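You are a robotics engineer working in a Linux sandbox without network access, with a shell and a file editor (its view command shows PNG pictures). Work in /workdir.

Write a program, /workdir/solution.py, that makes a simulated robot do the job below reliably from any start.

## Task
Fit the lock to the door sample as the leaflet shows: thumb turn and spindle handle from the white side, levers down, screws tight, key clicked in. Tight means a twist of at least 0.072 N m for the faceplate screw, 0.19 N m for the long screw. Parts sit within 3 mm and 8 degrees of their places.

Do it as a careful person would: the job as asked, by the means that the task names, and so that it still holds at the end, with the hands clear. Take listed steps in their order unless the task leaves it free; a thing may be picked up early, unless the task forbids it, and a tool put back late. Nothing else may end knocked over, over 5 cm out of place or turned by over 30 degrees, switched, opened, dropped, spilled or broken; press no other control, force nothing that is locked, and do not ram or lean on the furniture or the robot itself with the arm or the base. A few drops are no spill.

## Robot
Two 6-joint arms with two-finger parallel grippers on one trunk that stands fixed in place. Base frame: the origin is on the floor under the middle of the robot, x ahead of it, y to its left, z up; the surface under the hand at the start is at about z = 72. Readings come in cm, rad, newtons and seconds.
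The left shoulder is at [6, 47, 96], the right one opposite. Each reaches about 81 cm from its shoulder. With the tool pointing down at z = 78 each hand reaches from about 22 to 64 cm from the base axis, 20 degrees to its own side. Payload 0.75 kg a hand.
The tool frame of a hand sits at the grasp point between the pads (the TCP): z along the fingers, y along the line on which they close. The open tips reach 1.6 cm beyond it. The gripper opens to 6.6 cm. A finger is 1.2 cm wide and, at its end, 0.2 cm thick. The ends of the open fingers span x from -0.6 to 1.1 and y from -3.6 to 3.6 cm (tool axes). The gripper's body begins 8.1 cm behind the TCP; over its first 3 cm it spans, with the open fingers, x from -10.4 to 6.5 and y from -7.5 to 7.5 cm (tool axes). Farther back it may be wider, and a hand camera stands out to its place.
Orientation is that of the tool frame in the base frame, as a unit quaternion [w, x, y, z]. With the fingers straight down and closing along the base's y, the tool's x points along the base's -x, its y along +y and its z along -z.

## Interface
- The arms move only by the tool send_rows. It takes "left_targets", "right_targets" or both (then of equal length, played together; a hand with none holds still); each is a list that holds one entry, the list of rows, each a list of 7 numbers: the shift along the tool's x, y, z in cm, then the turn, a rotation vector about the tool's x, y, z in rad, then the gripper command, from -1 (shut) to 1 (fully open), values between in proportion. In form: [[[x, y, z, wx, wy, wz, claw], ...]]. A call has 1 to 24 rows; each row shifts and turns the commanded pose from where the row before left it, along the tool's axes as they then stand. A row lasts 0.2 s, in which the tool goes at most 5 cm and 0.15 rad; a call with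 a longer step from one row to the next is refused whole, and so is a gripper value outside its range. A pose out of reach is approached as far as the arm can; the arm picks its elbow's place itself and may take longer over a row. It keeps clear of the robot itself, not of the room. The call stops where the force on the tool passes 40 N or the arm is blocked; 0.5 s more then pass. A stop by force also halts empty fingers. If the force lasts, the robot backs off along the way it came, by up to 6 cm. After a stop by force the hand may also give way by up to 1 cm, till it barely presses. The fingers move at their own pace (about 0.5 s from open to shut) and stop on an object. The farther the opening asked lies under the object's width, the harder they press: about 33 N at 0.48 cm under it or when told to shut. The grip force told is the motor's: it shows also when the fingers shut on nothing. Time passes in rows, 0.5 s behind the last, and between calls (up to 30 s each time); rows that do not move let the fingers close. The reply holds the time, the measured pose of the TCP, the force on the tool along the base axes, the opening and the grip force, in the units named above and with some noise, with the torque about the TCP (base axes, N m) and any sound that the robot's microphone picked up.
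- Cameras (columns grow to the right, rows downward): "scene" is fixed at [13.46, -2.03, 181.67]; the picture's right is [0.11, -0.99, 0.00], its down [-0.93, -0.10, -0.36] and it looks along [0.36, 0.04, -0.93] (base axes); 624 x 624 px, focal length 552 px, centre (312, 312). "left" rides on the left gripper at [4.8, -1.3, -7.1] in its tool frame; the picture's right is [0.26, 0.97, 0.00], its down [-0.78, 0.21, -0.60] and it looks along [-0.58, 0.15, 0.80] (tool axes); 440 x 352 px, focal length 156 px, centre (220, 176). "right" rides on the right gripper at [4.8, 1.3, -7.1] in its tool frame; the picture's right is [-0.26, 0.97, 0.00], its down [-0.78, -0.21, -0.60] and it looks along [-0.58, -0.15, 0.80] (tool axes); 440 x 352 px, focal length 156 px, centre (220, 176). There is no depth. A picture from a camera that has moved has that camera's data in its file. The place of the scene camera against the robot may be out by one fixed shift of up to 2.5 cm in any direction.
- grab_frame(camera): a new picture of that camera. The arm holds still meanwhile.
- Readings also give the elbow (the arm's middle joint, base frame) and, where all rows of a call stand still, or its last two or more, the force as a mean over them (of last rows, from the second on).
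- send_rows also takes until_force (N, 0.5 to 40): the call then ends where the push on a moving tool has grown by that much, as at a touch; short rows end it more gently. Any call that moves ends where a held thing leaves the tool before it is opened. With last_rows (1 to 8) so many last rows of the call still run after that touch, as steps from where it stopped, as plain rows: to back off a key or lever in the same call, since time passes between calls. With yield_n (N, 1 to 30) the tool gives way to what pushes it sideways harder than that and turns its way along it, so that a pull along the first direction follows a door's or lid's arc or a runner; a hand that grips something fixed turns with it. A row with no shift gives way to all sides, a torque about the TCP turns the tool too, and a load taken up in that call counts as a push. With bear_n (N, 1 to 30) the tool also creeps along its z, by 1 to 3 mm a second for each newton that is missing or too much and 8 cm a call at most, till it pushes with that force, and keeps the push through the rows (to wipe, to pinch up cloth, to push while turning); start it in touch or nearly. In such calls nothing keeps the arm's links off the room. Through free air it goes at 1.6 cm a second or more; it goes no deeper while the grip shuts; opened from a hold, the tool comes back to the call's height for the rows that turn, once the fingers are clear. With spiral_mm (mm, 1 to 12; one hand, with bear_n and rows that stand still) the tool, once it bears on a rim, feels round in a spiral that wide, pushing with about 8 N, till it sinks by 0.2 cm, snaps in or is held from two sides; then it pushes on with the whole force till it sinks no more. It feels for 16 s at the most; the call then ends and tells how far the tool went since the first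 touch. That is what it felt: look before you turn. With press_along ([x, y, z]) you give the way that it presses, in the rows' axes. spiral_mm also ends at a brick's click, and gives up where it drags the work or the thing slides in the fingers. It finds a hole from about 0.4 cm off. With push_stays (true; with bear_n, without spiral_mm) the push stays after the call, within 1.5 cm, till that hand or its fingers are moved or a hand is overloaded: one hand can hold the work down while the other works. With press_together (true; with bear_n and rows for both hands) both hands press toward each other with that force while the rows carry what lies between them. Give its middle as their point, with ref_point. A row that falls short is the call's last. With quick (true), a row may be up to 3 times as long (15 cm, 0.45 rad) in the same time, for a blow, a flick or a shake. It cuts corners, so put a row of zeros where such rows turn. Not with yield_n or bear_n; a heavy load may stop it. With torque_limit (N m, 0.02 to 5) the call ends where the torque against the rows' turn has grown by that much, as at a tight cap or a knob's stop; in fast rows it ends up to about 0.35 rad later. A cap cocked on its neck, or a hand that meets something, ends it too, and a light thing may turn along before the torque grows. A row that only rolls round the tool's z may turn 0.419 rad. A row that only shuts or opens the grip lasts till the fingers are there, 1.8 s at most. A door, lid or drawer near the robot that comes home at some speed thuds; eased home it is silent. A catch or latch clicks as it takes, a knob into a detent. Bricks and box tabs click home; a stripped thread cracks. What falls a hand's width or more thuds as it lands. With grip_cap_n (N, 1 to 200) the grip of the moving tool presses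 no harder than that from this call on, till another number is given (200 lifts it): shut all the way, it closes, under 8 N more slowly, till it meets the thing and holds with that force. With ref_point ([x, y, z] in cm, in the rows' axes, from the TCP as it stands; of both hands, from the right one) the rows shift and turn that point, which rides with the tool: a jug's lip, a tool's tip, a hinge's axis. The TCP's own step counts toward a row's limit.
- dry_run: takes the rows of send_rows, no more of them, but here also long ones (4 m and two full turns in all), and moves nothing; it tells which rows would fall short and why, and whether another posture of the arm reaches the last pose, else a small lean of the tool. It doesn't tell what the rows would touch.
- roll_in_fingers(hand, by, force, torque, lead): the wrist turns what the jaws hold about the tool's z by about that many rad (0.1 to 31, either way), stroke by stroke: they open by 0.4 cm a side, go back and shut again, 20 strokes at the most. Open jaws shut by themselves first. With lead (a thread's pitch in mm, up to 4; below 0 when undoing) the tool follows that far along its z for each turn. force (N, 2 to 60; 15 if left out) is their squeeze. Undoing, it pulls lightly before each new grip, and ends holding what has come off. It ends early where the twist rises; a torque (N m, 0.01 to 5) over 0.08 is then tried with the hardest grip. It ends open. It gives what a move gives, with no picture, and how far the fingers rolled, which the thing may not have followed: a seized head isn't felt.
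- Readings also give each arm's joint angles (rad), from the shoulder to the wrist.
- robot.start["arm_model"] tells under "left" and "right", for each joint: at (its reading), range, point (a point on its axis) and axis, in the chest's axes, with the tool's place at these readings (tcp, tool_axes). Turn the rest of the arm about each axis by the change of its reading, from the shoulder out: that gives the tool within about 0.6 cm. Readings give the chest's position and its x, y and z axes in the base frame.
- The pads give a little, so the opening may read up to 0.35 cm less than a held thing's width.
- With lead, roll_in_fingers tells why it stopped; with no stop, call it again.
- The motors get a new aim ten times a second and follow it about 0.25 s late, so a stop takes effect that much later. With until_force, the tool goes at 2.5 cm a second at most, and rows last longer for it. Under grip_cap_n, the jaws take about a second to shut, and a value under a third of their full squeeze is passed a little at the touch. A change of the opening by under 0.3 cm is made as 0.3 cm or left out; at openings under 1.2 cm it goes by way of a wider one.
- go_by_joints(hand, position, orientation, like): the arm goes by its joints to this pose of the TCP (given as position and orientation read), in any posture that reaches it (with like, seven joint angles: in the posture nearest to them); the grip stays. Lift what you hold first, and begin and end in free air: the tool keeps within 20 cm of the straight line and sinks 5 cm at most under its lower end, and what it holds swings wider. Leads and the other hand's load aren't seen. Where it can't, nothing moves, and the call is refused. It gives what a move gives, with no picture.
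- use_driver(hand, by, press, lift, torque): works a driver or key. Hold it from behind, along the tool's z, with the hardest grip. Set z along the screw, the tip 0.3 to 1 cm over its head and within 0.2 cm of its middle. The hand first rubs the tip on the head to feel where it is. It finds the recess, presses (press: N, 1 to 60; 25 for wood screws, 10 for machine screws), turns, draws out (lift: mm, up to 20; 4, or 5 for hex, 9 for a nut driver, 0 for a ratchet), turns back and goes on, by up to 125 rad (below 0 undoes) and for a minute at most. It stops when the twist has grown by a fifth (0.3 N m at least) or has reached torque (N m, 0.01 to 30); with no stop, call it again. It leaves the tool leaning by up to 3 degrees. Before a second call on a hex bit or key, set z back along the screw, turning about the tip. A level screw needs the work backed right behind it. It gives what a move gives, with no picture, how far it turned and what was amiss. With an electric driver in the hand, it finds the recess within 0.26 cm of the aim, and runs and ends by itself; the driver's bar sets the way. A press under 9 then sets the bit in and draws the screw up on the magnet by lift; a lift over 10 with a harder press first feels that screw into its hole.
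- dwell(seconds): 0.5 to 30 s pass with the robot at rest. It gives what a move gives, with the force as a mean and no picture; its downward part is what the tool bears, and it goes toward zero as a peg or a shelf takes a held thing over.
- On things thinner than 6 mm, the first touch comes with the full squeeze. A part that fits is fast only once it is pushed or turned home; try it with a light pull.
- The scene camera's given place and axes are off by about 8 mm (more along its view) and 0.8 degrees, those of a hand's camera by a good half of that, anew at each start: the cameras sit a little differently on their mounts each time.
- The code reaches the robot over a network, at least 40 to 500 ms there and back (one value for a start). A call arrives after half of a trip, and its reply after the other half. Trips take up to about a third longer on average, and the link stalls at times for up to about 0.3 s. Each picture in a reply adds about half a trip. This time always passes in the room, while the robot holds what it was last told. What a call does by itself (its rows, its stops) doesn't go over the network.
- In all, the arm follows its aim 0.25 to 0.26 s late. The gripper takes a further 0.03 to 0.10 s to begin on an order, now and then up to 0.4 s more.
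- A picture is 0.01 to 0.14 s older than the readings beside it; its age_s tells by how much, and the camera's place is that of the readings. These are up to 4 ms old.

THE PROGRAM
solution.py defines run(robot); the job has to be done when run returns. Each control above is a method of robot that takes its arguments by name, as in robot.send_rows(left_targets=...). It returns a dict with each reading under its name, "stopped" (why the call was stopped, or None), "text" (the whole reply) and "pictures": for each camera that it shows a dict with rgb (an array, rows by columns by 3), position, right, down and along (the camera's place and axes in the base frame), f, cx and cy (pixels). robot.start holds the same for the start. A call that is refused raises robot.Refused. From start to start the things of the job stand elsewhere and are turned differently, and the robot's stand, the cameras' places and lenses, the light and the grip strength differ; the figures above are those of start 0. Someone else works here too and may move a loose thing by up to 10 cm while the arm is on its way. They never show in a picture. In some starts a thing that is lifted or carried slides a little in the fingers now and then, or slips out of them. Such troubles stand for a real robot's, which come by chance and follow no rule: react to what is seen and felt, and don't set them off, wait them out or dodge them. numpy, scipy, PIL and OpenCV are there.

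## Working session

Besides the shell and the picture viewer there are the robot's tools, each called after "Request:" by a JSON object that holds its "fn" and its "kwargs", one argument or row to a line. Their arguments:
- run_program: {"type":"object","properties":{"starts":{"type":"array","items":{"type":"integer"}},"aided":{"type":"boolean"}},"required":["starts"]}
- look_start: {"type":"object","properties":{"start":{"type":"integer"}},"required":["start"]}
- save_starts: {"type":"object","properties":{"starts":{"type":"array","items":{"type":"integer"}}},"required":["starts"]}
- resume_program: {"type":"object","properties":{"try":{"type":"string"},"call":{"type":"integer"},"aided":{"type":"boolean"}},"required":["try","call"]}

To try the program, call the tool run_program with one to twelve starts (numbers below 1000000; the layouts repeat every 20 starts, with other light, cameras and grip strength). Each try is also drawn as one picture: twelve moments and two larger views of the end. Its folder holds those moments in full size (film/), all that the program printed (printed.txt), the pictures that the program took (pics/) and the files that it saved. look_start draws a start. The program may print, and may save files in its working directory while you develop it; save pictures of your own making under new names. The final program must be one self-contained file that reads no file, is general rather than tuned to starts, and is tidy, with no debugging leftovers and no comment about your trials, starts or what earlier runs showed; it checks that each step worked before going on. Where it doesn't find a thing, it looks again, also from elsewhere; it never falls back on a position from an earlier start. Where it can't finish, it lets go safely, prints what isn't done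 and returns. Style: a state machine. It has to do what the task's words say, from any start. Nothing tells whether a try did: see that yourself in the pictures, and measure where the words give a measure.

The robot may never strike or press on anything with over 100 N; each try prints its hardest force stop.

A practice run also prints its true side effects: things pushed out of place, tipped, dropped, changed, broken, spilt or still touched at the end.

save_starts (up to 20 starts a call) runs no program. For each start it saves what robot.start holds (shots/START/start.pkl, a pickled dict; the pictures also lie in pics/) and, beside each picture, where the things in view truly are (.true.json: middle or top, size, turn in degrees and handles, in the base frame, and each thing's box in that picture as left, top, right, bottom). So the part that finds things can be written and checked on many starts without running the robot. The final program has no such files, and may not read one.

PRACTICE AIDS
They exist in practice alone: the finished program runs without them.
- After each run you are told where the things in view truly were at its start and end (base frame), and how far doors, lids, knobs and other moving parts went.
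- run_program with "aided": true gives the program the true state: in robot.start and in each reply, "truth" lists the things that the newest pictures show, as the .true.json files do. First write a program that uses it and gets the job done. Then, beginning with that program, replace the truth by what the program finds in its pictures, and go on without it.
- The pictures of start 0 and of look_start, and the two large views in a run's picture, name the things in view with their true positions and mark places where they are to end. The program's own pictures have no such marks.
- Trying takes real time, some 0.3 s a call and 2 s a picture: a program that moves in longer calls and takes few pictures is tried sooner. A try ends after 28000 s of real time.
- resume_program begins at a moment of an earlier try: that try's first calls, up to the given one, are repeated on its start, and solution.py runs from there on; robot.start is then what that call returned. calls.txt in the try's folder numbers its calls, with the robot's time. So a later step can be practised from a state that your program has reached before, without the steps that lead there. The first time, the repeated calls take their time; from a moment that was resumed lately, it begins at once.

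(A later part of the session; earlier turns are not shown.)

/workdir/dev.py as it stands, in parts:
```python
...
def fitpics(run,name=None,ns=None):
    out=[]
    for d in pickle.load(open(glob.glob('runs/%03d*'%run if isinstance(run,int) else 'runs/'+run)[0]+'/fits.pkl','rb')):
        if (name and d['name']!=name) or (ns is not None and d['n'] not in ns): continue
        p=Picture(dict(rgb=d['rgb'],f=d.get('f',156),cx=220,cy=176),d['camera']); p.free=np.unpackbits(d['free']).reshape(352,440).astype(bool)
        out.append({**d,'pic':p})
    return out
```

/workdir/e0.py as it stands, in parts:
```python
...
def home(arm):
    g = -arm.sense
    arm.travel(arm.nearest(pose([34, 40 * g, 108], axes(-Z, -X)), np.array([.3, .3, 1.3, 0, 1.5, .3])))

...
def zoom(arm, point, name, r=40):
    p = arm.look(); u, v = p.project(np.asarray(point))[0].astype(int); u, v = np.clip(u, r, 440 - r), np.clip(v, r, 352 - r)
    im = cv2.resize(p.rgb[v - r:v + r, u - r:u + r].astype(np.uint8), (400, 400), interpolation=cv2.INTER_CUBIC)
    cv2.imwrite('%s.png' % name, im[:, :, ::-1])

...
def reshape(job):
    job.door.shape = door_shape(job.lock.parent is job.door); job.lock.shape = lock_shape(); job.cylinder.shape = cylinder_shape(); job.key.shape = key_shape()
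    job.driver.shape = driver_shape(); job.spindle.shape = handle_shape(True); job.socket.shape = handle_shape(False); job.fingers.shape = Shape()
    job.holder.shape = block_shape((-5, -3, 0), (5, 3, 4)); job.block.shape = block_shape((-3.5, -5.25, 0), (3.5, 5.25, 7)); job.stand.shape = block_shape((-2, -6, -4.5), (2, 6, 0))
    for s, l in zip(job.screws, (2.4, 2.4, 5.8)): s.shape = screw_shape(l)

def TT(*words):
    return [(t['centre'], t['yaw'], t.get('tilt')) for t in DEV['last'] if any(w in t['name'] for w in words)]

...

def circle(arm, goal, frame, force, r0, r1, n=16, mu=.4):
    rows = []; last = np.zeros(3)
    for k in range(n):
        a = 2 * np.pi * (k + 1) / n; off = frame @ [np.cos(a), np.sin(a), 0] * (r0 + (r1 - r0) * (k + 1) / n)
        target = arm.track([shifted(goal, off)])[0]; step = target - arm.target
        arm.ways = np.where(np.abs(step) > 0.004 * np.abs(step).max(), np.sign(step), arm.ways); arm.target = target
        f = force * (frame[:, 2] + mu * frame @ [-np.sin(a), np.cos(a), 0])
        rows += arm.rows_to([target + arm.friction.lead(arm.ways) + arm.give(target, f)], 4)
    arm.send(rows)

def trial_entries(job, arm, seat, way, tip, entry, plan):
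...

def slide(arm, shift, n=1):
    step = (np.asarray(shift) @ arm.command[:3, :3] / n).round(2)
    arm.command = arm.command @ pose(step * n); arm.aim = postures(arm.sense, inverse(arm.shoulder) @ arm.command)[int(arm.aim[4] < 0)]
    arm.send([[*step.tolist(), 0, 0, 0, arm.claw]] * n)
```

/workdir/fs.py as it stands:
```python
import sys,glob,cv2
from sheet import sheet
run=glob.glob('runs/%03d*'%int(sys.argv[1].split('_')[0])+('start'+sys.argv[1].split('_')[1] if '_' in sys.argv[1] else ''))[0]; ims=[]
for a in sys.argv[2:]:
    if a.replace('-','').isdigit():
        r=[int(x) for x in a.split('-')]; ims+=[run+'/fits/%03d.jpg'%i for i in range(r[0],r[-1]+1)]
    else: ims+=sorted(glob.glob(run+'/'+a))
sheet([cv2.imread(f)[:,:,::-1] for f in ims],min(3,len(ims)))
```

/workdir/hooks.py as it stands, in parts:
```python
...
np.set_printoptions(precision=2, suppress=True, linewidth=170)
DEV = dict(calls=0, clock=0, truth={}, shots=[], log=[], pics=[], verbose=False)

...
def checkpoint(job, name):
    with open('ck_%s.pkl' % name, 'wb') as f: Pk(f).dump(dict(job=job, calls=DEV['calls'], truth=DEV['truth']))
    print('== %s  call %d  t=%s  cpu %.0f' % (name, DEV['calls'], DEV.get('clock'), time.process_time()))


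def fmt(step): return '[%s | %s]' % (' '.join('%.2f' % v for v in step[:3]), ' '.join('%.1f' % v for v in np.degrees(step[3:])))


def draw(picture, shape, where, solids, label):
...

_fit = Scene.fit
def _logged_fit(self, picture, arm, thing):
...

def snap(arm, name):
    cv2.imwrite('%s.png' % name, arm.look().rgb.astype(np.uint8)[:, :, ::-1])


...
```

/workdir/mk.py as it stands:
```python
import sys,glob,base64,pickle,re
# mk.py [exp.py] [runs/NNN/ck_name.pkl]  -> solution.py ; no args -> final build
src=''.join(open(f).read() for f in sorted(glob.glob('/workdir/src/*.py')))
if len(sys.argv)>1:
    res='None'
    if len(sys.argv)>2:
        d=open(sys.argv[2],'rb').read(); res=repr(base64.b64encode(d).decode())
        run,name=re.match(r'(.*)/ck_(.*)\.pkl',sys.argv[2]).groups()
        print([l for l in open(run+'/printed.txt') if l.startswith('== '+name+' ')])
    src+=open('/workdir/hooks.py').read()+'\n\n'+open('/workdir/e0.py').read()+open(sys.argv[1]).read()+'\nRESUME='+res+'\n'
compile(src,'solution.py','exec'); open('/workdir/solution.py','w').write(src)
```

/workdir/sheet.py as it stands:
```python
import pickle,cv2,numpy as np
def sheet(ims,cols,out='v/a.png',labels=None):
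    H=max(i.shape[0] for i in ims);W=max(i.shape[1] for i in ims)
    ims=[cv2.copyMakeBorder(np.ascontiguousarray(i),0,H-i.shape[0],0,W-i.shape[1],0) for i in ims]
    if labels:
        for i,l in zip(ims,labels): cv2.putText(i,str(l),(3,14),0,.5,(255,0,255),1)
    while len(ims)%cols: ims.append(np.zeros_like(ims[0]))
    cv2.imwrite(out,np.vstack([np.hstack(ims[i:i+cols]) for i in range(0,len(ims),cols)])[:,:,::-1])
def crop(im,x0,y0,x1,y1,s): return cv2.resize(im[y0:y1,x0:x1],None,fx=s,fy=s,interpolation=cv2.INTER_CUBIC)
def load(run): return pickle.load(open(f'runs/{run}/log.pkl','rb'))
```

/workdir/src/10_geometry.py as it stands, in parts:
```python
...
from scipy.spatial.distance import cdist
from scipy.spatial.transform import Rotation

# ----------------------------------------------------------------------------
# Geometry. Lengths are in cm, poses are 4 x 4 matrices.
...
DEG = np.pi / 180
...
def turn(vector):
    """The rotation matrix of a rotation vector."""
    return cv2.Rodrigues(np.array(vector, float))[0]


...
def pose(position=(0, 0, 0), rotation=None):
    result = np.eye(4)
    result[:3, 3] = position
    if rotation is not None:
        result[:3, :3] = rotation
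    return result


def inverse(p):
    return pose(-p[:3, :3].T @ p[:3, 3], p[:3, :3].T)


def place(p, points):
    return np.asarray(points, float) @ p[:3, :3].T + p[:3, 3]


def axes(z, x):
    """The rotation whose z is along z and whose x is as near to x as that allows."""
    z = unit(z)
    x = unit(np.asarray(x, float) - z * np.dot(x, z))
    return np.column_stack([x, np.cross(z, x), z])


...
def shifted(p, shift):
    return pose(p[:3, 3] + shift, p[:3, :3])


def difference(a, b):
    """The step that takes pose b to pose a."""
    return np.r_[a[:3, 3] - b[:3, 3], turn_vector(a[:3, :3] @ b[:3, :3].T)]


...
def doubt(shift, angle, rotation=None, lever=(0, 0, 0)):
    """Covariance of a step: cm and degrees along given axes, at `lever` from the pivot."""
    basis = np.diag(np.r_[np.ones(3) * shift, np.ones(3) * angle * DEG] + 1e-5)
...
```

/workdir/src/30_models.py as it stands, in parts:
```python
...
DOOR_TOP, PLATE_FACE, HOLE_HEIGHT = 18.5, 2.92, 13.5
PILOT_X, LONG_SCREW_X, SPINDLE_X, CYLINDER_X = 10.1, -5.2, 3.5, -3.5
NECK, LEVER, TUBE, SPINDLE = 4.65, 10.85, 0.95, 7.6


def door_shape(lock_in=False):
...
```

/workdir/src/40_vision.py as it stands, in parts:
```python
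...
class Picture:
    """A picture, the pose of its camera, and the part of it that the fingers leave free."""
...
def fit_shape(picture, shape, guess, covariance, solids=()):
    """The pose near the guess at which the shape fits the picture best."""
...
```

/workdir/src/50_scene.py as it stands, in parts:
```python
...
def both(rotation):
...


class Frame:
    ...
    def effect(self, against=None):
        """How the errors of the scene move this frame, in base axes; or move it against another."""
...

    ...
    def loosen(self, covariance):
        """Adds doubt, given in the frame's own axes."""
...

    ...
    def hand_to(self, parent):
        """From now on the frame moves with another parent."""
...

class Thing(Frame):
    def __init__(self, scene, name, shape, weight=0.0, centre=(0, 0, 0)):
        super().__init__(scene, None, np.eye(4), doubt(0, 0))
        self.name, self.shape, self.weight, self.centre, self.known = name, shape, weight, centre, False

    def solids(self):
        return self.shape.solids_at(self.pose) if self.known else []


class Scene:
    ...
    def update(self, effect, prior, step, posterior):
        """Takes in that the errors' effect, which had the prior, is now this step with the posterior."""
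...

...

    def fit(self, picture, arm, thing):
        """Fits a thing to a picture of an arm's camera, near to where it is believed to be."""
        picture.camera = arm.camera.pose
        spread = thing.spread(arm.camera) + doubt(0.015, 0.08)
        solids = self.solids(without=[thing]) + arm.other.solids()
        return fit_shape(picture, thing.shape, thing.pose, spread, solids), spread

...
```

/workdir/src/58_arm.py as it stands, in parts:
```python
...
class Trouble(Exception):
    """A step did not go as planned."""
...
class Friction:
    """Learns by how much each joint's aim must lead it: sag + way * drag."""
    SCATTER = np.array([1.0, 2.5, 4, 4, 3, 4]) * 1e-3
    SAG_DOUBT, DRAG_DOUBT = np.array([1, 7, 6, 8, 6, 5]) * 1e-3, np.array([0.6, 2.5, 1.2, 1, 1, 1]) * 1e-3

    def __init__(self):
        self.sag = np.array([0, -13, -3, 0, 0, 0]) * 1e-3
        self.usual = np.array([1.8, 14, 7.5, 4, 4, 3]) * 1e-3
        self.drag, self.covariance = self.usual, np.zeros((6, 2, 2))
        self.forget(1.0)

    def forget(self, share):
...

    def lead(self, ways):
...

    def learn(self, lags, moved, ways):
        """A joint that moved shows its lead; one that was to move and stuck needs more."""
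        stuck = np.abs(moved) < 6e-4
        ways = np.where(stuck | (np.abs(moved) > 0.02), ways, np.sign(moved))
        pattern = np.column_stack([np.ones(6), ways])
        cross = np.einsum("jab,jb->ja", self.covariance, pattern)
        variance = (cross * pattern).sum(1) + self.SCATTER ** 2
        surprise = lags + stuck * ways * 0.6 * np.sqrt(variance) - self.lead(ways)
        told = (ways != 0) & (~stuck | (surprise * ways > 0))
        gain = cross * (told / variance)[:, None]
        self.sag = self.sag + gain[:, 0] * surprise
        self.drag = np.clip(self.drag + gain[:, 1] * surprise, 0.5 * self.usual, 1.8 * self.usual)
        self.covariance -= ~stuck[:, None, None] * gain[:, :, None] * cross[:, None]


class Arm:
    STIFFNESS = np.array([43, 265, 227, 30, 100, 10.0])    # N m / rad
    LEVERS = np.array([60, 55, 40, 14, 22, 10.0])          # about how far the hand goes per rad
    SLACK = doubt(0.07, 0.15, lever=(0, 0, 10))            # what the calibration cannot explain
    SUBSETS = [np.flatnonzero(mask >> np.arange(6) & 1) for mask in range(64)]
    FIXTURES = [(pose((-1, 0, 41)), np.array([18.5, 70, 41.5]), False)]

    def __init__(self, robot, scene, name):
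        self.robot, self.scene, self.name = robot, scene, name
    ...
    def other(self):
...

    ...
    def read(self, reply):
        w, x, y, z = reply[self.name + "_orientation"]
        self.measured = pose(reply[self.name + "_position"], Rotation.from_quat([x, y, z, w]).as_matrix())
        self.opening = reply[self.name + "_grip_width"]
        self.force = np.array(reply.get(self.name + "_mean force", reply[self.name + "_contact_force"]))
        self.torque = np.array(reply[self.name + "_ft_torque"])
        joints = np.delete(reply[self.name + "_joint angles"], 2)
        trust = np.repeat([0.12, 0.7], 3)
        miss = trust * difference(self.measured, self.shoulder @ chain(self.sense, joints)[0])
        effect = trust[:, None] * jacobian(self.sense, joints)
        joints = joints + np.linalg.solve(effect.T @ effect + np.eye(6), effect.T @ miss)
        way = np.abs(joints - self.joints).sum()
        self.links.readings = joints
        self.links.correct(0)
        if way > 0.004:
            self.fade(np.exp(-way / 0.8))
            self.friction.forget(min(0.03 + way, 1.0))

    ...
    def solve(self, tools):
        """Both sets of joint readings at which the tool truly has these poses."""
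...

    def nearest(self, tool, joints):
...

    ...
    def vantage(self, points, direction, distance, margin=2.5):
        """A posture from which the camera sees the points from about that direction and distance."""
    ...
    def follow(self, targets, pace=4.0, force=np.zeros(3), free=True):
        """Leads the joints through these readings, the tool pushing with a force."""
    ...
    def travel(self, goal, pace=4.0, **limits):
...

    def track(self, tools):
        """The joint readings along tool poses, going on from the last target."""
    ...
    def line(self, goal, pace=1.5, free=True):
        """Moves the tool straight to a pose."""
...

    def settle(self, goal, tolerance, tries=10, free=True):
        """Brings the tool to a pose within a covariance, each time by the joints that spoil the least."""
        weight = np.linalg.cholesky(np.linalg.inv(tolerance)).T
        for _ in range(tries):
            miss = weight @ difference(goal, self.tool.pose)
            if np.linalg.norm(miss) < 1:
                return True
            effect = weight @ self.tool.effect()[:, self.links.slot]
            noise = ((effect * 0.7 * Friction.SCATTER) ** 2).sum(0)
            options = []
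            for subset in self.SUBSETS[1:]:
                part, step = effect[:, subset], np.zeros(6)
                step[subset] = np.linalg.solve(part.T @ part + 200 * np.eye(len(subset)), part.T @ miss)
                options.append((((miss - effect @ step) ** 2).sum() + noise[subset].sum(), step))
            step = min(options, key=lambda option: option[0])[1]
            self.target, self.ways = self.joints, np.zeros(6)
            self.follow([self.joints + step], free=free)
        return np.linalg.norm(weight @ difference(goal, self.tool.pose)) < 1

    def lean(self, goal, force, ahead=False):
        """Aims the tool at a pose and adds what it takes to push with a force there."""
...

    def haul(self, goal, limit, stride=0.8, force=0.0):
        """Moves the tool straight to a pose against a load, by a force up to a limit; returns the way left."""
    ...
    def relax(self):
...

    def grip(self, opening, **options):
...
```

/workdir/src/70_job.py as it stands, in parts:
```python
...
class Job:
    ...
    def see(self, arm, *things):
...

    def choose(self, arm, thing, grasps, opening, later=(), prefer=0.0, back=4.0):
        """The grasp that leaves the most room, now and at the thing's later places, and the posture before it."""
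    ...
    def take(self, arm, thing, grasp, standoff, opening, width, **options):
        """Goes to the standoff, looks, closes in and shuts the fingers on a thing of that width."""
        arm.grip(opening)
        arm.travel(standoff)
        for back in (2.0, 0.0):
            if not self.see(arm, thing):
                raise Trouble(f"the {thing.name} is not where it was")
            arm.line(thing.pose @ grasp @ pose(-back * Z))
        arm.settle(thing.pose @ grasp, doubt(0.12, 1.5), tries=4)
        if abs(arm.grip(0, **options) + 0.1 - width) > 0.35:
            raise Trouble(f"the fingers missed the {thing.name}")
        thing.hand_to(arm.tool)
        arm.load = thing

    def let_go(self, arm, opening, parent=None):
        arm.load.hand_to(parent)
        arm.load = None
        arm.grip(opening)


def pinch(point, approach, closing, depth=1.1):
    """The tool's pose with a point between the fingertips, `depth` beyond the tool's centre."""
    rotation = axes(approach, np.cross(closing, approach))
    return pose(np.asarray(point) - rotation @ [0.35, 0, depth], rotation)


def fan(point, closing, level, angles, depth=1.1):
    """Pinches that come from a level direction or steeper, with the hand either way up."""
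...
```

```bash
cd /workdir && python3 - <<'EOF'
p='src/58_arm.py'; s=open(p).read()
a=s.index("    def learn(self, lags"); b=s.index("class Arm:")
s=s[:a]+'''    def learn(self, lags, moved, ways):
        """A joint that moved shows its lead; one that stuck shows only that it needs more."""
        short = np.clip(1.5e-3 - moved * ways, 0, 2.5e-3)
        pattern = np.column_stack([np.ones(6), ways]) * (ways != 0)[:, None]
        cross = np.einsum("jab,jb->ja", self.covariance, pattern)
        sigma = np.sqrt((cross * pattern).sum(1) + self.SCATTER ** 2)
        excess = np.clip((ways * (lags - self.lead(ways)) - short) / sigma, -3, 3)
        beyond = np.sqrt(2 / np.pi) / erfcx(excess / np.sqrt(2))
        surprise, told = np.where(short > 0, [beyond, beyond * (beyond - excess)], [excess, np.ones(6)])
        gain = cross / sigma[:, None]
        self.sag = self.sag + gain[:, 0] * surprise * ways
        self.drag = np.clip(self.drag + gain[:, 1] * surprise * ways, 0.3 * self.usual, 1.6 * self.usual)
        self.covariance -= told[:, None, None] * gain[:, :, None] * gain[:, None]


'''+s[b:]
s=s.replace("SCATTER = np.array([1.0, 2.5, 4, 4, 3, 4]) * 1e-3","SCATTER = np.array([0.9, 1.5, 2.2, 3, 2.5, 4]) * 1e-3")
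s=s.replace("self.usual = np.array([1.8, 14, 7.5, 4, 4, 3]) * 1e-3","self.usual = np.array([2.3, 14.5, 7, 2.5, 3, 2]) * 1e-3")
s=s.replace("self.friction.forget(min(0.03 + way, 1.0))","self.friction.forget(min(0.3 * way + way ** 2, 1.0))")
s=s.replace("noise = ((effect * 0.7 * Friction.SCATTER) ** 2).sum(0)","noise = ((effect * Friction.SCATTER) ** 2).sum(0)")
open(p,'w').write(s)
p='src/10_geometry.py'; s=open(p).read()
s=s.replace("from scipy.spatial.transform import Rotation\n","from scipy.spatial.transform import Rotation\nfrom scipy.special import erfcx\n")
open(p,'w').write(s)
p='e0.py'; s=open(p).read()
a=s.index("def circle("); b=s.index("def slide(")
s=s[:a]+'''def trial_entries(job, arm, seat, way, tip, entry, plan, over=.55):
    thing, door = arm.load, job.door
    at = lambda h: door.pose @ pose(-h * way) @ seat @ inverse(thing.local)
    frame = axes(door.pose[:3, :3] @ way, X)
    def tipoff(): return frame.T @ (place(thing.pose, tip) - place(door.pose @ pose(-entry * way) @ seat, tip))
    for k, (dx, dy) in enumerate(plan):
        off = frame @ [dx, dy, 0]; log = []
        arm.lean(shifted(at(entry + .3), off), np.zeros(3)); arm.line(shifted(at(entry + 1), off))
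        if k % 3 == 0: thing.loosen(doubt(.02, [1, .2, .2], lever=-place(inverse(thing.local), [.35, 0, 1.1]))); job.see(arm, thing)
        for h in (.6, .25):
            arm.follow(arm.track([shifted(at(entry + h), off)])); log.append(tipoff())
        arm.follow(arm.track([shifted(at(entry - over), off)]), pace=.06, free=False); log.append(tipoff())
        print(dx, dy, 'IN ' if log[-1][2] > .6 * over else '-- ', *log, '%.0fs' % DEV['clock'])
    print(arm.friction.sag * 1e3, arm.friction.drag * 1e3)

'''+s[b:]
s=s.replace("    for s, l in zip(job.screws, (2.4, 2.4, 5.8))","    for a in job.scene.arms: a.friction.usual = Friction().usual\n    for s, l in zip(job.screws, (2.4, 2.4, 5.8))")
open(p,'w').write(s)
EOF
cat > e10.py <<'EOF'
def develop(job):
    arm = job.left
    trial_entries(job, arm, pose((CYLINDER_X, 0, HOLE_HEIGHT)), -Y, (-.8, -3.1, 0), 6.02, [(-.08, 0)] * 8 + [(-.08, .08), (-.08, -.08)] * 3 + [(-.08, .16), (-.08, -.16)] * 2 + [(-.2, 0), (.05, 0)] * 2)
EOF
python3 mk.py e10.py runs/034_start0/ck_cylover.pkl
```

```text
['== cylover  call 104  t=200.9  cpu 5\n']
```

Request:
{"fn": "resume_program", "kwargs": {
  "try": "034_start0",
  "call": 104
}}

```text
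start 0: the program ran to its end; ended at 377 s after 118 calls; force stops 0; side effects: wj cylinder is still touched; picture: runs/040_start0/film.png
truly, at the start (base frame, cm): mortise lock middle [51.9, 18.2, 77.5], turned -72.0 degrees; lock cylinder middle [58.0, 41.4, 74.5], turned -154.0 degrees; spindle handle middle [43.4, 37.2, 72.9], turned 12.0 degrees; socket handle middle [35.9, -19.5, 72.9], turned 26.0 degrees; door key middle [68.4, -18.6, 74.4], turned -98.0 degrees; door sample middle [52.0, 0.0, 81.2], turned -90.0 degrees; lock holder middle [51.9, 18.2, 74.0], turned -72.0 degrees; screw stand middle [49.0, -37.5, 74.2], turned -57.0 degrees; electric cross screwdriver middle [68.3, -35.5, 87.9], turned -77.0 degrees
truly, at the end (base frame, cm): mortise lock middle [51.9, 0.1, 87.7], turned -90.0 degrees; lock cylinder middle [48.1, 7.0, 85.5], turned -2.0 degrees; spindle handle middle [43.4, 37.2, 72.9], turned 12.0 degrees; socket handle middle [35.9, -19.5, 72.9], turned 26.0 degrees; door key middle [68.4, -18.6, 74.4], turned -98.0 degrees; door sample middle [52.0, 0.0, 81.2], turned -90.0 degrees; lock holder middle [51.8, 18.3, 74.0], turned -72.0 degrees; cylinder rest middle [58.5, 40.4, 73.0], turned -87.0 degrees; leaflet middle [80.3, 26.9, 85.3], turned -96.0 degrees; key rest middle [68.3, -18.7, 73.0], turned -98.0 degrees
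  fit0 c107 l cylinder sup 0.65 ext 140 [0.07 0.00 -0.43 | 4.6 -0.1 0.3] chi 5.3
-0.08 0 IN  [-0.12  0.07 -0.61] [ 0.07 -0.1  -0.34] [0.01 0.02 0.5 ] 210s
-0.08 0 IN  [-0.15 -0.1  -0.68] [-0.15 -0.01 -0.25] [-0.01  0.02  0.42] 218s
-0.08 0 IN  [-0.08  0.05 -0.62] [-0.07 -0.03 -0.32] [0.05 0.01 0.54] 226s
  fit1 c123 l cylinder sup 0.71 ext 138 [0.01 -0.02 -0.07 | 0.9 0.1 0.1] chi 1.3
-0.08 0 IN  [ 0.03 -0.05 -0.61] [-0.02 -0.   -0.25] [ 0.02 -0.01  0.45] 234s
-0.08 0 IN  [-0.13 -0.1  -0.6 ] [ 0.02 -0.06 -0.3 ] [ 0.01 -0.05  0.5 ] 242s
-0.08 0 IN  [-0.07  0.05 -0.6 ] [ 0.03 -0.05 -0.29] [ 0.01 -0.09  0.43] 250s
  fit2 c139 l cylinder sup 0.72 ext 138 [0.00 -0.02 -0.02 | 0.2 0.1 0.1] chi 0.8
-0.08 0 IN  [-0.05  0.05 -0.53] [-0.07 -0.05 -0.27] [0.01 0.02 0.43] 258s
-0.08 0 IN  [-0.09 -0.02 -0.55] [-0.05 -0.11 -0.29] [0.01 0.01 0.44] 266s
-0.08 0.08 IN  [-0.06  0.04 -0.55] [-0.04  0.   -0.31] [0.02 0.01 0.48] 274s
  fit3 c155 l cylinder sup 0.72 ext 138 [0.00 -0.01 0.00 | 0.0 0.0 0.0] chi 0.4
-0.08 -0.08 IN  [ 0.03 -0.11 -0.6 ] [-0.07 -0.03 -0.24] [ 0.01 -0.1   0.4 ] 282s
-0.08 0.08 IN  [-0.08  0.04 -0.67] [-0.18  0.13 -0.31] [0.02 0.01 0.43] 290s
-0.08 -0.08 --  [-0.03 -0.01 -0.61] [-0.12 -0.09 -0.27] [-0.01 -0.12  0.27] 298s
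  fit4 c171 l cylinder sup 0.72 ext 138 [0.00 -0.01 -0.00 | 0.0 0.0 0.0] chi 0.2
-0.08 0.08 --  [-0.13  0.06 -0.64] [-0.07 -0.07 -0.21] [0.02 0.01 0.33] 306s
-0.08 -0.08 IN  [-0.21 -0.1  -0.65] [-0.06 -0.19 -0.29] [ 0.   -0.06  0.44] 314s
-0.08 0.16 IN  [-0.15  0.15 -0.63] [-0.04  0.07 -0.3 ] [0.   0.03 0.39] 321s
  fit5 c187 l cylinder sup 0.74 ext 138 [0.00 -0.00 -0.02 | 0.2 -0.0 0.0] chi 0.3
-0.08 -0.16 IN  [ 0.02 -0.06 -0.5 ] [-0.03 -0.23 -0.3 ] [ 0.01 -0.04  0.62] 329s
-0.08 0.16 IN  [-0.13  0.06 -0.64] [-0.18  0.07 -0.26] [ 0.05 -0.01  0.47] 337s
-0.08 -0.16 IN  [-0.03 -0.16 -0.59] [-0.14 -0.13 -0.24] [ 0.01 -0.08  0.47] 345s
  fit6 c203 l cylinder sup 0.72 ext 138 [0.00 -0.00 0.02 | -0.2 0.0 0.0] chi 0.3
-0.2 0 --  [-0.16 -0.   -0.63] [-0.27 -0.01 -0.28] [-0.15 -0.15  0.12] 353s
0.05 0 IN  [ 0.1  -0.02 -0.62] [ 0.05  0.05 -0.23] [0.05 0.01 0.49] 361s
-0.2 0 --  [-0.33 -0.01 -0.61] [-0.26  0.05 -0.25] [-0.01 -0.03  0.31] 369s
  fit7 c219 l cylinder sup 0.72 ext 138 [0.00 -0.00 -0.00 | 0.0 0.1 0.0] chi 0.2
0.05 0 IN  [ 0.03  0.06 -0.6 ] [ 0.08 -0.05 -0.25] [ 0.11 -0.06  0.57] 377s
[  0.17 -22.92  -8.28   7.65  -0.42   1.17] [ 2.76 15.31  7.81  3.83  3.75  2.92]
cpu 5
```

```bash
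cd /workdir
python3 - <<'EOF'
p='src/50_scene.py'; s=open(p).read()
a=s.index("    def fit(self, picture")
s=s[:a]+'''    def fit(self, picture, arm, thing, extra=0.0):
        """Fits a thing to a picture of an arm's camera, near to where it is believed to be."""
        picture.camera = arm.camera.pose
        spread = thing.spread(arm.camera) + doubt(0.015, 0.08) + extra
        solids = self.solids(without=[thing]) + arm.other.solids()
        return fit_shape(picture, thing.shape, thing.pose, spread, solids), spread

    def sight(self, picture, arm, thing, least=0.5):
        """Learns from a picture where a thing is, also if it has shifted; tells whether the picture showed it."""
        fit, spread = self.fit(picture, arm, thing)
        if thing.play is not None:
            turned = both(thing.pose[:3, :3])
            shift, wider = self.fit(picture, arm, thing, turned @ thing.play @ turned.T)
            if shift.support > max(fit.support + 0.05, least):
                thing.loosen(thing.play)
                fit, spread = shift, wider
        seen = fit.support >= least and fit.extent >= 8
        if seen:
            self.update(thing.effect(arm.camera), spread, difference(fit.pose, thing.pose), fit.covariance)
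            picture.camera = arm.camera.pose
        return seen
'''
s=s.replace('''class Thing(Frame):
    def __init__(self, scene, name, shape, weight=0.0, centre=(0, 0, 0)):
        super().__init__(scene, None, np.eye(4), doubt(0, 0))
''','''class Thing(Frame):
    """A frame with a shape. Its play is how it may shift unnoticed, as a covariance in its own axes."""
    play = None

    def __init__(self, scene, name, shape, weight=0.0, centre=(0, 0, 0)):
        super().__init__(scene, None, np.eye(4), doubt(0, 0))
''')
open(p,'w').write(s)
p='src/70_job.py'; s=open(p).read()
s=s.replace('''        thing.hand_to(arm.tool)
        arm.load = thing
''','''        self.hold(arm, thing)

    def hold(self, arm, thing):
        thing.hand_to(arm.tool)
        arm.load, hand = thing, inverse(thing.local)
        lever = -place(hand, FINGERTIP)
        thing.loosen(doubt([0.04, 0.1, 0.04], [1, 2, 1], hand[:3, :3], hand[:3, :3].T @ lever * 0 + lever))
        thing.play = doubt([0.25, 0.03, 0.25], [2, 7, 2], hand[:3, :3], lever)
'''.replace("hand[:3, :3].T @ lever * 0 + lever","lever"))
s=s.replace('''        arm.load.hand_to(parent)
        arm.load = None
''','''        arm.load.hand_to(parent)
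        arm.load.play, arm.load = None, None
''')
s=s.replace("rotation @ [0.35, 0, depth]","rotation @ [FINGERTIP[0], 0, depth]")
open(p,'w').write(s)
p='src/30_models.py'; s=open(p).read()
s=s.replace("SPINDLE = 4.65, 10.85, 0.95, 7.6\n","SPINDLE = 4.65, 10.85, 0.95, 7.6\nFINGERTIP = np.array([0.35, 0, 1.1])\n")
open(p,'w').write(s)
p='hooks.py'; s=open(p).read()
a=s.index("_fit = Scene.fit"); b=s.index("def snap(")
s=s[:a]+'''_fit, _sight, _update = Scene.fit, Scene.sight, Scene.update
def _kept_fit(self, picture, arm, thing, *a):
    r = _fit(self, picture, arm, thing, *a); DEV['fits'].append((*r, picture.camera.copy())); return r
def _logged_sight(self, picture, arm, thing, *a, **k):
    DEV['fits'] = []; guess = thing.pose; solids = self.solids(without=[thing]) + arm.other.solids(); tool = arm.tool.pose
    seen = _sight(self, picture, arm, thing, *a, **k); F = DEV['fits']
    wide = len(F) > 1 and F[1][0].support > F[0][0].support + .05; fit, spread, camera = F[int(wide)]
    step = difference(fit.pose, guess); n = len(DEV['shots']); chi = np.sqrt(step @ np.linalg.solve(spread, step)); now = picture.camera; picture.camera = camera
    print('  fit%d c%d %s %s %.2f/%.0f %s chi %.1f%s%s' % (n, DEV['calls'], arm.name[0], thing.name, fit.support, fit.extent, fmt(step), chi, ' SHIFT(%.2f)' % F[0][0].support if wide else '', '' if seen else ' UNSEEN'))
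    os.makedirs('fits', exist_ok=True)
    cv2.imwrite('fits/%03d.jpg' % n, draw(picture, thing.shape, fit.pose, solids, '%d %s %s %.2f' % (n, arm.name[0], thing.name, fit.support))[:, :, ::-1], [1, 90]); DEV['shots'].append(n)
    DEV['pics'].append(dict(n=n, f=picture.f, rgb=cv2.imencode('.png', picture.rgb.astype(np.uint8))[1] if DEV.get('keep', True) else None, free=np.packbits(picture.free), camera=camera, name=thing.name, guess=guess, spread=spread, pose=fit.pose, support=fit.support, solids=solids, arm=arm.name, tool=tool))
    picture.camera = now
    return seen
Scene.fit, Scene.sight = _kept_fit, _logged_sight


'''+s[b:]
s=s.replace("DEV = dict(calls=0,","DEV = dict(fits=[], calls=0,")
open(p,'w').write(s)
p='dev.py'; s=open(p).read()
s=s.replace("        p=Picture(dict(rgb=d['rgb'],","        if d['rgb'].ndim<3: d['rgb']=cv2.imdecode(d['rgb'],1)\n        p=Picture(dict(rgb=d['rgb'],")
open(p,'w').write(s)
EOF
cat >> e0.py <<'EOF'

def enter(job, arm, seat, way, tip, entry, over=.55, tries=8, eye=None):
    thing, door = arm.load, job.door
    at = lambda h: door.pose @ pose(-h * way) @ seat @ inverse(thing.local)
    frame = axes(door.pose[:3, :3] @ way, X)
    def tipoff(): return frame.T @ (place(thing.pose, tip) - place(door.pose @ pose(-entry * way) @ seat, tip))
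    for k, dy in enumerate([0, 0, .07, -.07, .14, -.14, 0, 0][:tries]):
        off = frame @ [-.05 * abs(way[1]), dy, 0]; log = []
        arm.line(shifted(at(entry + 1), off))
        if eye: job.see(eye, door, thing)
        job.see(arm, door, thing)
        for h in (.6, .25):
            arm.follow(arm.track([shifted(at(entry + h), off)])); log.append(tipoff())
        arm.follow(arm.track([shifted(at(entry - over), off)]), pace=.06, free=False); log.append(tipoff())
        print('enter', dy, *log)
        if log[-1][2] > .55 * over: return at, tipoff
        arm.lean(shifted(at(entry + .3), off), np.zeros(3))
    raise Trouble('no entry')

_lean = Arm.lean
def _logged_lean(self, goal, force, ahead=False):
    _lean(self, goal, force, ahead)
    if DEV.get('lean'): print('   lean', self.name[0], force.round(1), fmt(difference(self.tool.pose, goal)), self.force.round(0))
Arm.lean = _logged_lean
EOF
cat > e10.py <<'EOF'
def develop(job):
    arm, eye, door, cyl, key = job.left, job.right, job.door, job.cylinder, job.key
    seat = pose((CYLINDER_X, 0, HOLE_HEIGHT)); tip = (-.8, -3.1, 0); job.hold(arm, cyl)
    at, tipoff = enter(job, arm, seat, -Y, tip, 6.02, eye=eye)
    DEV['lean'] = True
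    left = arm.haul(at(-.2), 8, stride=.6); print('left', left, tipoff())
    job.see(eye, door, cyl); print(TT('lock cylinder', 'door s'))
    if left > .6: return
    arm.relax(); job.let_go(arm, 4.6, door); arm.line(arm.tool.pose @ pose(-4 * Z)); cyl.loosen(doubt(.1, 1))
    job.see(arm, door, cyl); print(fmt(difference(cyl.local, seat)))
    home(eye)
    pts = place(door.pose @ seat, [(0, -3, 0), (2, -3, 2), (-3, -3, -2)])
    for i, d in enumerate(([0, 1, -.1], [.5, .7, -.4])):
        eye.travel(eye.vantage(pts, d, 10)); job.see(eye, door, cyl); zoom(eye, pts[0], 'a%d' % i, 40)
    print(TT('lock cylinder', 'door s'))
    checkpoint(job, 'cylin')
EOF
python3 mk.py e10.py runs/034_start0/ck_cylover.pkl
```

```text
['== cylover  call 104  t=200.9  cpu 5\n']
```

Request:
{"fn": "resume_program", "kwargs": {
  "try": "034_start0",
  "call": 104,
  "aided": true
}}

```text
start 0: the program ran to its end; ended at 253 s after 33 calls; force stops 0; side effects: none; picture: runs/041_start0/film.png
truly, at the start (base frame, cm): mortise lock middle [51.9, 18.2, 77.5], turned -72.0 degrees; lock cylinder middle [58.0, 41.4, 74.5], turned -154.0 degrees; spindle handle middle [43.4, 37.2, 72.9], turned 12.0 degrees; socket handle middle [35.9, -19.5, 72.9], turned 26.0 degrees; door key middle [68.4, -18.6, 74.4], turned -98.0 degrees; door sample middle [52.0, 0.0, 81.2], turned -90.0 degrees; lock holder middle [51.9, 18.2, 74.0], turned -72.0 degrees; screw stand middle [49.0, -37.5, 74.2], turned -57.0 degrees; electric cross screwdriver middle [68.3, -35.5, 87.9], turned -77.0 degrees
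truly, at the end (base frame, cm): mortise lock middle [52.0, 0.0, 87.7], turned -90.0 degrees; lock cylinder middle [48.1, 1.7, 85.4], turned -91.0 degrees; spindle handle middle [43.4, 37.2, 72.9], turned 12.0 degrees; socket handle middle [35.9, -19.5, 72.9], turned 26.0 degrees; door key middle [68.4, -18.6, 74.4], turned -98.0 degrees; door sample middle [52.0, 0.0, 81.2], turned -90.0 degrees; lock holder middle [51.8, 18.3, 74.0], turned -72.0 degrees; key rest middle [68.3, -18.7, 73.0], turned -98.0 degrees; screw stand middle [49.0, -37.5, 74.2], turned -57.0 degrees; way bar (green end pushed in: it drives in; red: o middle [67.8, -35.6, 82.8], slid to 0.5 (shut -0.5, open 0.5); electric cross screwdriver middle [68.3, -35.5, 87.9], turned -77.0 degrees; electric cross screwdriver shaft middle [68.3, -35.5, 77.5], turned to -0.0 degrees (shut 0.0, open 360.0); tool block middle [68.4, -35.5, 75.5], turned -77.0 degrees; cylinder rest middle [58.5, 40.4, 73.0], turned -87.0 degrees; leaflet middle [80.3, 26.9, 85.3], turned -96.0 degrees; tape measure middle [87.0, -27.0, 75.3], turned -70.0 degrees
truly, parts that move: way bar (green end pushed in: it drives in; red: o slides from -5 (shut) to 5 (open) mm: 5 at the start, 5 to 5 on the way, 5 at the end; electric cross screwdriver shaft turns from 0 (shut) to 360 (open) degrees: -0 at the start, -0 to -0 on the way, -0 at the end
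  fit0 c106 r door 0.88/81 [-0.01 0.00 0.01 | 0.0 0.0 -0.0] chi 0.6
  fit1 c106 r cylinder 0.71/132 [0.07 0.02 -0.48 | 5.4 -1.4 0.2] chi 3.1
  fit2 c107 l door 0.88/310 [0.07 0.07 -0.01 | 0.0 0.0 0.1] chi 1.8
  fit3 c107 l cylinder 0.70/138 [-0.01 -0.01 -0.03 | 0.4 0.2 0.3] chi 1.2
enter 0 [ 0.03  0.02 -0.58] [ 0.01 -0.13 -0.3 ] [ 0.   -0.1   0.43]
   lean l [ 0. -0.  0.] [-0.03 0.08 -0.01 | -0.1 -0.1 0.2] [-7.  4.  1.]
   lean l [ 0.  -0.3  0. ] [0.00 -0.01 -0.03 | -0.1 -0.2 -0.0] [-8.  4.  0.]
   lean l [ 0.  -0.3  0.1] [0.00 -0.01 -0.07 | -0.1 -0.1 -0.1] [-5.  4.  1.]
   lean l [ 0.  -0.2  0.2] [-0.05 0.06 -0.02 | -0.1 -0.0 0.2] [-6.  5.  1.]
   lean l [ 0.1 -0.4  0.2] [-0.03 -0.07 0.05 | -0.1 -0.1 -0.1] [-8.  4.  0.]
   lean l [ 0.1 -0.2  0.1] [-0.04 0.09 -0.07 | -0.0 0.1 0.2] [-6.  5. -0.]
   lean l [ 0.2 -0.5  0.2] [-0.04 0.02 -0.07 | -0.1 -0.0 0.0] [-7.  4. -1.]
   lean l [ 0.3 -0.6  0.3] [-0.04 0.04 -0.01 | -0.3 0.1 -0.0] [-8.  5. -1.]
   lean l [ 0.3 -0.8  0.3] [0.14 0.24 0.00 | 0.0 -0.5 -0.4] [-10.   8.   1.]
   lean l [ 0.1 -1.8  0.3] [0.15 0.47 -0.07 | 0.0 -0.7 -0.6] [-10.  12.   2.]
   lean l [-0.1 -3.6  0.5] [0.20 0.44 -0.04 | 0.1 -1.4 -1.2] [-4. 13.  1.]
   lean l [-0.4 -5.4  0.5] [0.21 0.41 -0.04 | -0.1 -1.5 -1.5] [-9. 19.  1.]
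   lean l [-0.7 -7.1  0.6] [0.21 0.39 -0.04 | -0.1 -1.6 -1.5] [-1. 18.  1.]
left 0.3874301283416202 [-0.02 -0.05  5.81]
  fit4 c124 r door 0.87/99 [0.00 0.02 -0.02 | 0.1 -0.0 0.0] chi 0.9
  fit5 c124 r cylinder 0.52/43 [-0.03 -0.00 -0.01 | 0.0 0.0 0.0] chi 0.3
[([48.1, 1.7, 85.5], 6.0, 90), ([52.0, 0.0, 81.2], -90.0, 0)]
  fit6 c128 l door 0.84/411 [0.04 0.00 0.02 | -0.1 0.1 0.1] chi 1.1
  fit7 c128 l cylinder 0.56/46 [0.05 -0.11 0.01 | 0.1 0.0 -0.3] chi 1.2
[0.07 0.08 -0.02 | 0.1 -1.7 -2.0]
  fit8 c132 r door 0.72/343 [0.05 0.16 0.08 | 0.1 -0.2 -0.0] chi 1.8
  fit9 c132 r cylinder 0.72/26 [-0.03 -0.01 0.02 | -0.4 0.0 -0.3] chi 0.6
  fit10 c136 r door 0.83/439 [0.00 -0.02 0.14 | 0.2 0.1 0.0] chi 1.7
  fit11 c136 r cylinder 0.82/19 [-0.03 0.09 0.03 | 0.7 0.1 -0.2] chi 1.9
[([48.1, 1.7, 85.4], -91.0, 89), ([52.0, 0.0, 81.2], -90.0, 0)]
== cylin  call 137  t=251.8  cpu 5
cpu 5
```

```bash
cd /workdir && python3 fs.py 41 'a?.png' 4-10; python3 -c "
from dev import *
for d in fitpics(41,'cylinder'): print(d['n'],d['pose'][:3,3])
for d in fitpics(41,'door'): print(d['n'],d['pose'][:3,3])"
```

```text
1 [48.241  7.076 84.868]
3 [48.202  7.045 84.867]
5 [48.376  0.225 85.46 ]
7 [48.411  0.118 85.484]
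9 [48.378  0.127 85.501]
11 [48.357  0.22  85.531]
0 [51.837  0.022 72.01 ]
2 [51.911  0.091 71.994]
4 [51.852  0.046 71.978]
6 [51.889  0.029 72.019]
8 [51.91   0.197 72.079]
10 [51.86   0.027 72.14 ]
```

View /workdir/v/a.png

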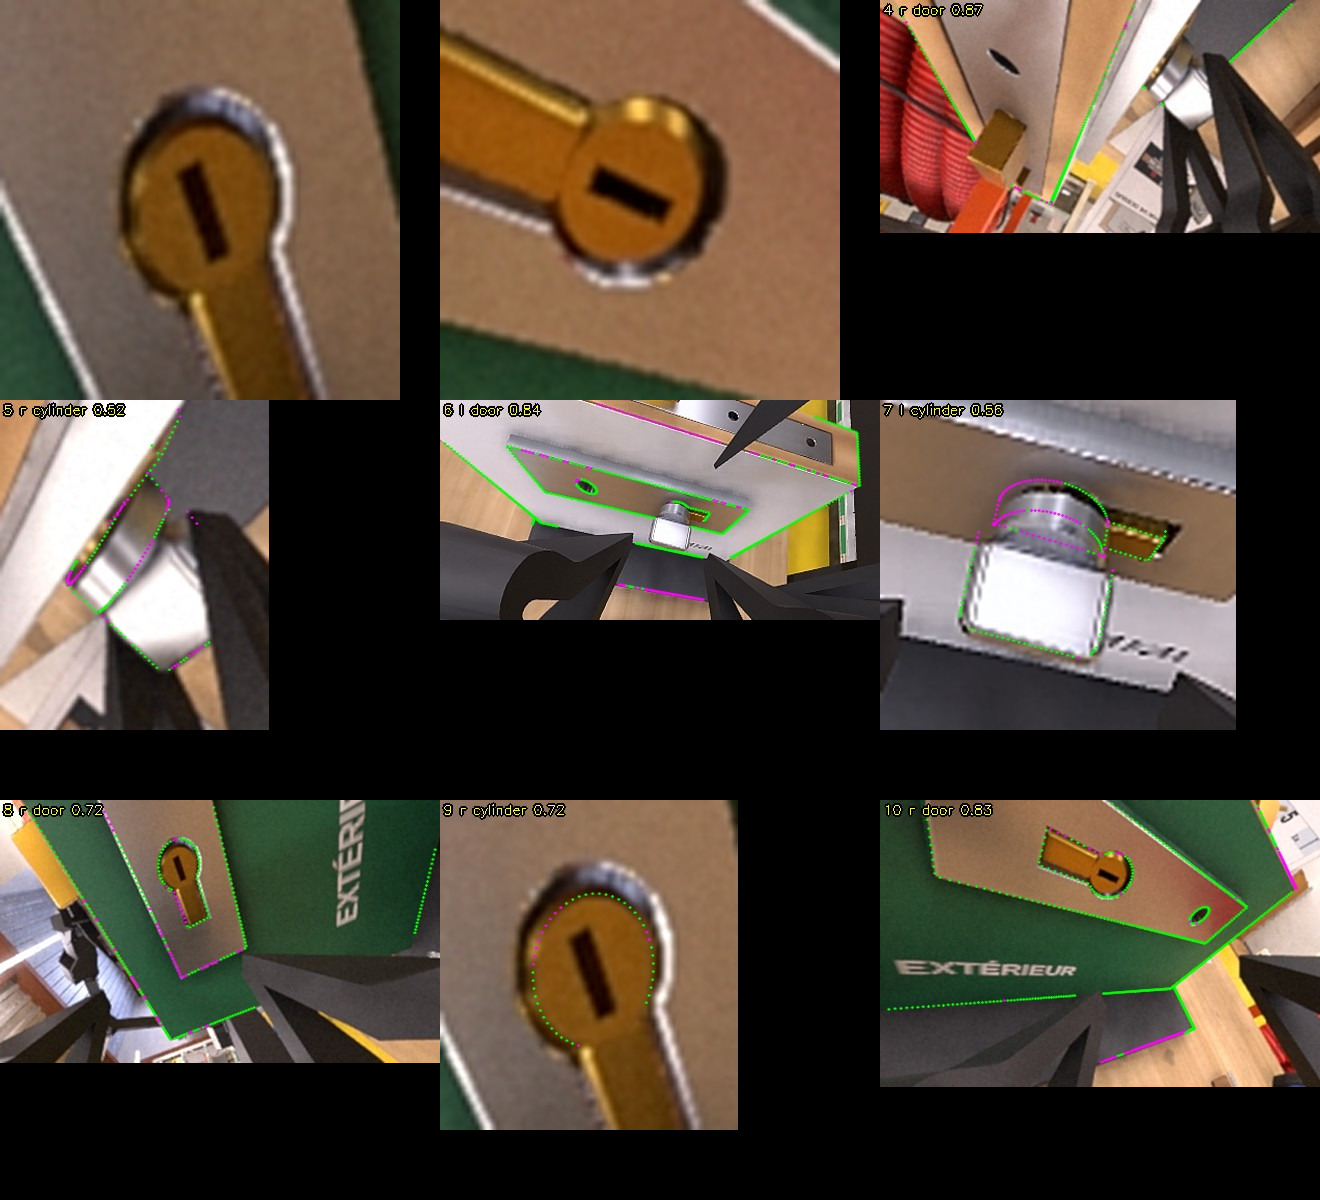

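```bash
cd /workdir && cat >> e0.py <<'EOF'

def touch(job, arm, thing, point, way, spread=(0, 20, 35)):
    F = axes(way, Z)
    opts = [(a, b, r) for a in spread for b in range(0, 360, 45) for r in range(0, 360, 30)]
    tips = []
    for a, b, r in opts:
        R = F @ turn(Z * b * DEG) @ turn(X * a * DEG) @ turn(Z * r * DEG); tips.append(pose(point - R @ [.35, 0, 1.7], R))
    grasp, standoff = job.choose(arm, thing, tips, 0.0, prefer=np.array([-.04 * a for a, b, r in opts]), back=3)
    arm.grip(0); arm.travel(standoff); job.see(arm, job.door)
    arm.line(shifted(thing.pose @ grasp, -.7 * thing.pose[:3, :3] @ way)); arm.line(thing.pose @ grasp, free=False)
    return thing.pose @ grasp
EOF
cat > e10.py <<'EOF'
def develop(job):
    arm, eye, door, cyl, key = job.left, job.right, job.door, job.cylinder, job.key
    hole = place(door.pose, [(LONG_SCREW_X, 0, 18.5), (LONG_SCREW_X, 0, 13.5), (LONG_SCREW_X, .5, 18.5)])
    home(eye)
    def gap(n):
        home(eye); arm.travel(arm.vantage(place(door.pose, [(-3.5, 3.2, 14.7), (-3.5, 3.2, 15.5)]), [.3, -.03, -1], 8)); zoom(arm, place(door.pose, (-3.5, 3.2, 14.7)), 'a%d' % n, 40); job.see(arm, door, cyl); print(TT('lock cylinder', 'door s'), cyl.local[:3, 3])
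    gap(0); home(arm)
    b = touch(job, eye, door, np.array([-3.5, -1.97, 17]), Y)
    p = touch(job, arm, cyl, np.array([0, 5.88, 0]), -Y)
    DEV['lean'] = True
    for f in (4, 8, 12, 16, 20):
        eye.lean(b, f * Y); arm.lean(p, -f * Y)
    for f in (12, 4, 0):
        arm.lean(p, -f * Y); eye.lean(b, f * Y)
    eye.line(eye.tool.pose @ pose(-3 * Z)); arm.line(arm.tool.pose @ pose(-3 * Z)); cyl.loosen(doubt([0, .2, 0], 0))
    gap(1); eye.grip(6.6); arm.grip(6.6)
    checkpoint(job, 'cylhome')
EOF
python3 mk.py e10.py runs/041_start0/ck_cylin.pkl
```

```text
['== cylin  call 137  t=251.8  cpu 5\n']
```

Request:
{"fn": "resume_program", "kwargs": {
  "try": "041_start0",
  "call": 137,
  "aided": true
}}

```text
start 0: the program ran to its end; ended at 258 s after 2 calls; force stops 1, the hardest at 42 N; side effects: none; picture: runs/042_start0/film.png
truly, at the start (base frame, cm): mortise lock middle [51.9, 18.2, 77.5], turned -72.0 degrees; lock cylinder middle [58.0, 41.4, 74.5], turned -154.0 degrees; spindle handle middle [43.4, 37.2, 72.9], turned 12.0 degrees; socket handle middle [35.9, -19.5, 72.9], turned 26.0 degrees; door key middle [68.4, -18.6, 74.4], turned -98.0 degrees; door sample middle [52.0, 0.0, 81.2], turned -90.0 degrees; lock holder middle [51.9, 18.2, 74.0], turned -72.0 degrees; screw stand middle [49.0, -37.5, 74.2], turned -57.0 degrees; electric cross screwdriver middle [68.3, -35.5, 87.9], turned -77.0 degrees
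truly, at the end (base frame, cm): mortise lock middle [51.6, -3.7, 87.7], turned -82.0 degrees; lock cylinder middle [47.7, 7.1, 74.0], turned -91.0 degrees; spindle handle middle [43.4, 37.2, 72.9], turned 12.0 degrees; socket handle middle [35.9, -19.5, 72.9], turned 26.0 degrees; door key middle [68.4, -18.6, 74.4], turned -98.0 degrees; door sample middle [51.7, -3.6, 81.2], turned -82.0 degrees; lock holder middle [51.8, 18.3, 74.0], turned -72.0 degrees; leaflet middle [80.3, 26.9, 85.3], turned -96.0 degrees; cylinder rest middle [58.5, 40.4, 73.0], turned -87.0 degrees; key rest middle [68.3, -18.7, 73.0], turned -98.0 degrees; screw stand middle [49.0, -37.5, 74.2], turned -57.0 degrees; electric cross screwdriver middle [68.3, -35.5, 87.9], turned -77.0 degrees; way bar (green end pushed in: it drives in; red: o middle [67.8, -35.6, 82.8], slid to 0.5 (shut -0.5, open 0.5)
truly, parts that move: way bar (green end pushed in: it drives in; red: o slides from -5 (shut) to 5 (open) mm: 5 at the start, 5 to 5 on the way, 5 at the end
Traceback (most recent call last):
  File "solution.py", line 1388, in run
  File "solution.py", line 1562, in develop
  File "solution.py", line 1561, in gap
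  File "solution.py", line 1050, in vantage
<run_path>.Trouble: the left arm finds no place to look from
cpu 0
```

```bash
cd /workdir
cat > e10.py <<'EOF'
def develop(job):
    arm, eye, door, cyl, key = job.left, job.right, job.door, job.cylinder, job.key
    seat = pose((CYLINDER_X, 0, HOLE_HEIGHT)); at = lambda h: door.pose @ pose(h * Y) @ seat; tip = (-.8, -3.1, 0)
    grasp, standoff = job.choose(arm, cyl, fan((0, 4.8, 0), X, -Y, (25, 30, 35, 40, 50), 1.0), 4.6, [at(7.5), at(0)])
    job.take(arm, cyl, grasp, standoff, 4.6, 3.1)
    arm.line(shifted(arm.tool.pose, 3 * Z), free=False); job.see(arm, cyl)
    arm.travel(arm.nearest(at(8.5) @ inverse(cyl.local), arm.joints), pace=3)
    eye.travel(eye.vantage(place(at(7), [(0, -3, 0), (0, 5, 0), (-2.5, -3, 0), (0, -5, 0), (7, -4, 0)]), [.8, -.3, -.5], 14))
    at, tipoff = enter(job, arm, seat, -Y, tip, 6.02, eye=eye)
    left = arm.haul(at(-.2), 3, stride=.6); print('left', left, tipoff())
    if left > .8: return
    arm.relax(); job.let_go(arm, 4.6, door); arm.line(arm.tool.pose @ pose(-4 * Z)); cyl.loosen(doubt(.1, 1))
    job.see(arm, door, cyl); home(eye); home(arm)
    checkpoint(job, 'cylin')
    def gap(n):
        arm.travel(arm.vantage(place(door.pose, [(-3.5, 3.2, 14.7), (-3.5, 3.2, 15.5)]), [.3, -.06, -1], 11)); zoom(arm, place(door.pose, (-3.5, 3.2, 14.7)), 'a%d' % n, 40); job.see(arm, door, cyl); print(TT('lock cylinder', 'door s'), cyl.local[:3, 3])
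    gap(0); home(arm)
    b = touch(job, eye, door, np.array([-3.5, -1.97, 17]), Y)
    p = touch(job, arm, cyl, np.array([0, 5.88, 0]), -Y)
    DEV['lean'] = True
    for f in (4, 8, 12, 16, 20):
        eye.lean(b, f * Y); arm.lean(p, -f * Y)
    for f in (12, 4, 0):
        arm.lean(p, -f * Y); eye.lean(b, f * Y)
    eye.line(eye.tool.pose @ pose(-3 * Z)); arm.line(arm.tool.pose @ pose(-3 * Z)); cyl.loosen(doubt([0, .2, 0], 0)); home(eye)
    gap(1); eye.grip(6.6); arm.grip(6.6); home(arm)
    checkpoint(job, 'cylhome')
EOF
python3 mk.py e10.py runs/033_start0/ck_seen.pkl
```

```text
['== seen  call 79  t=166.6  cpu 4\n']
```

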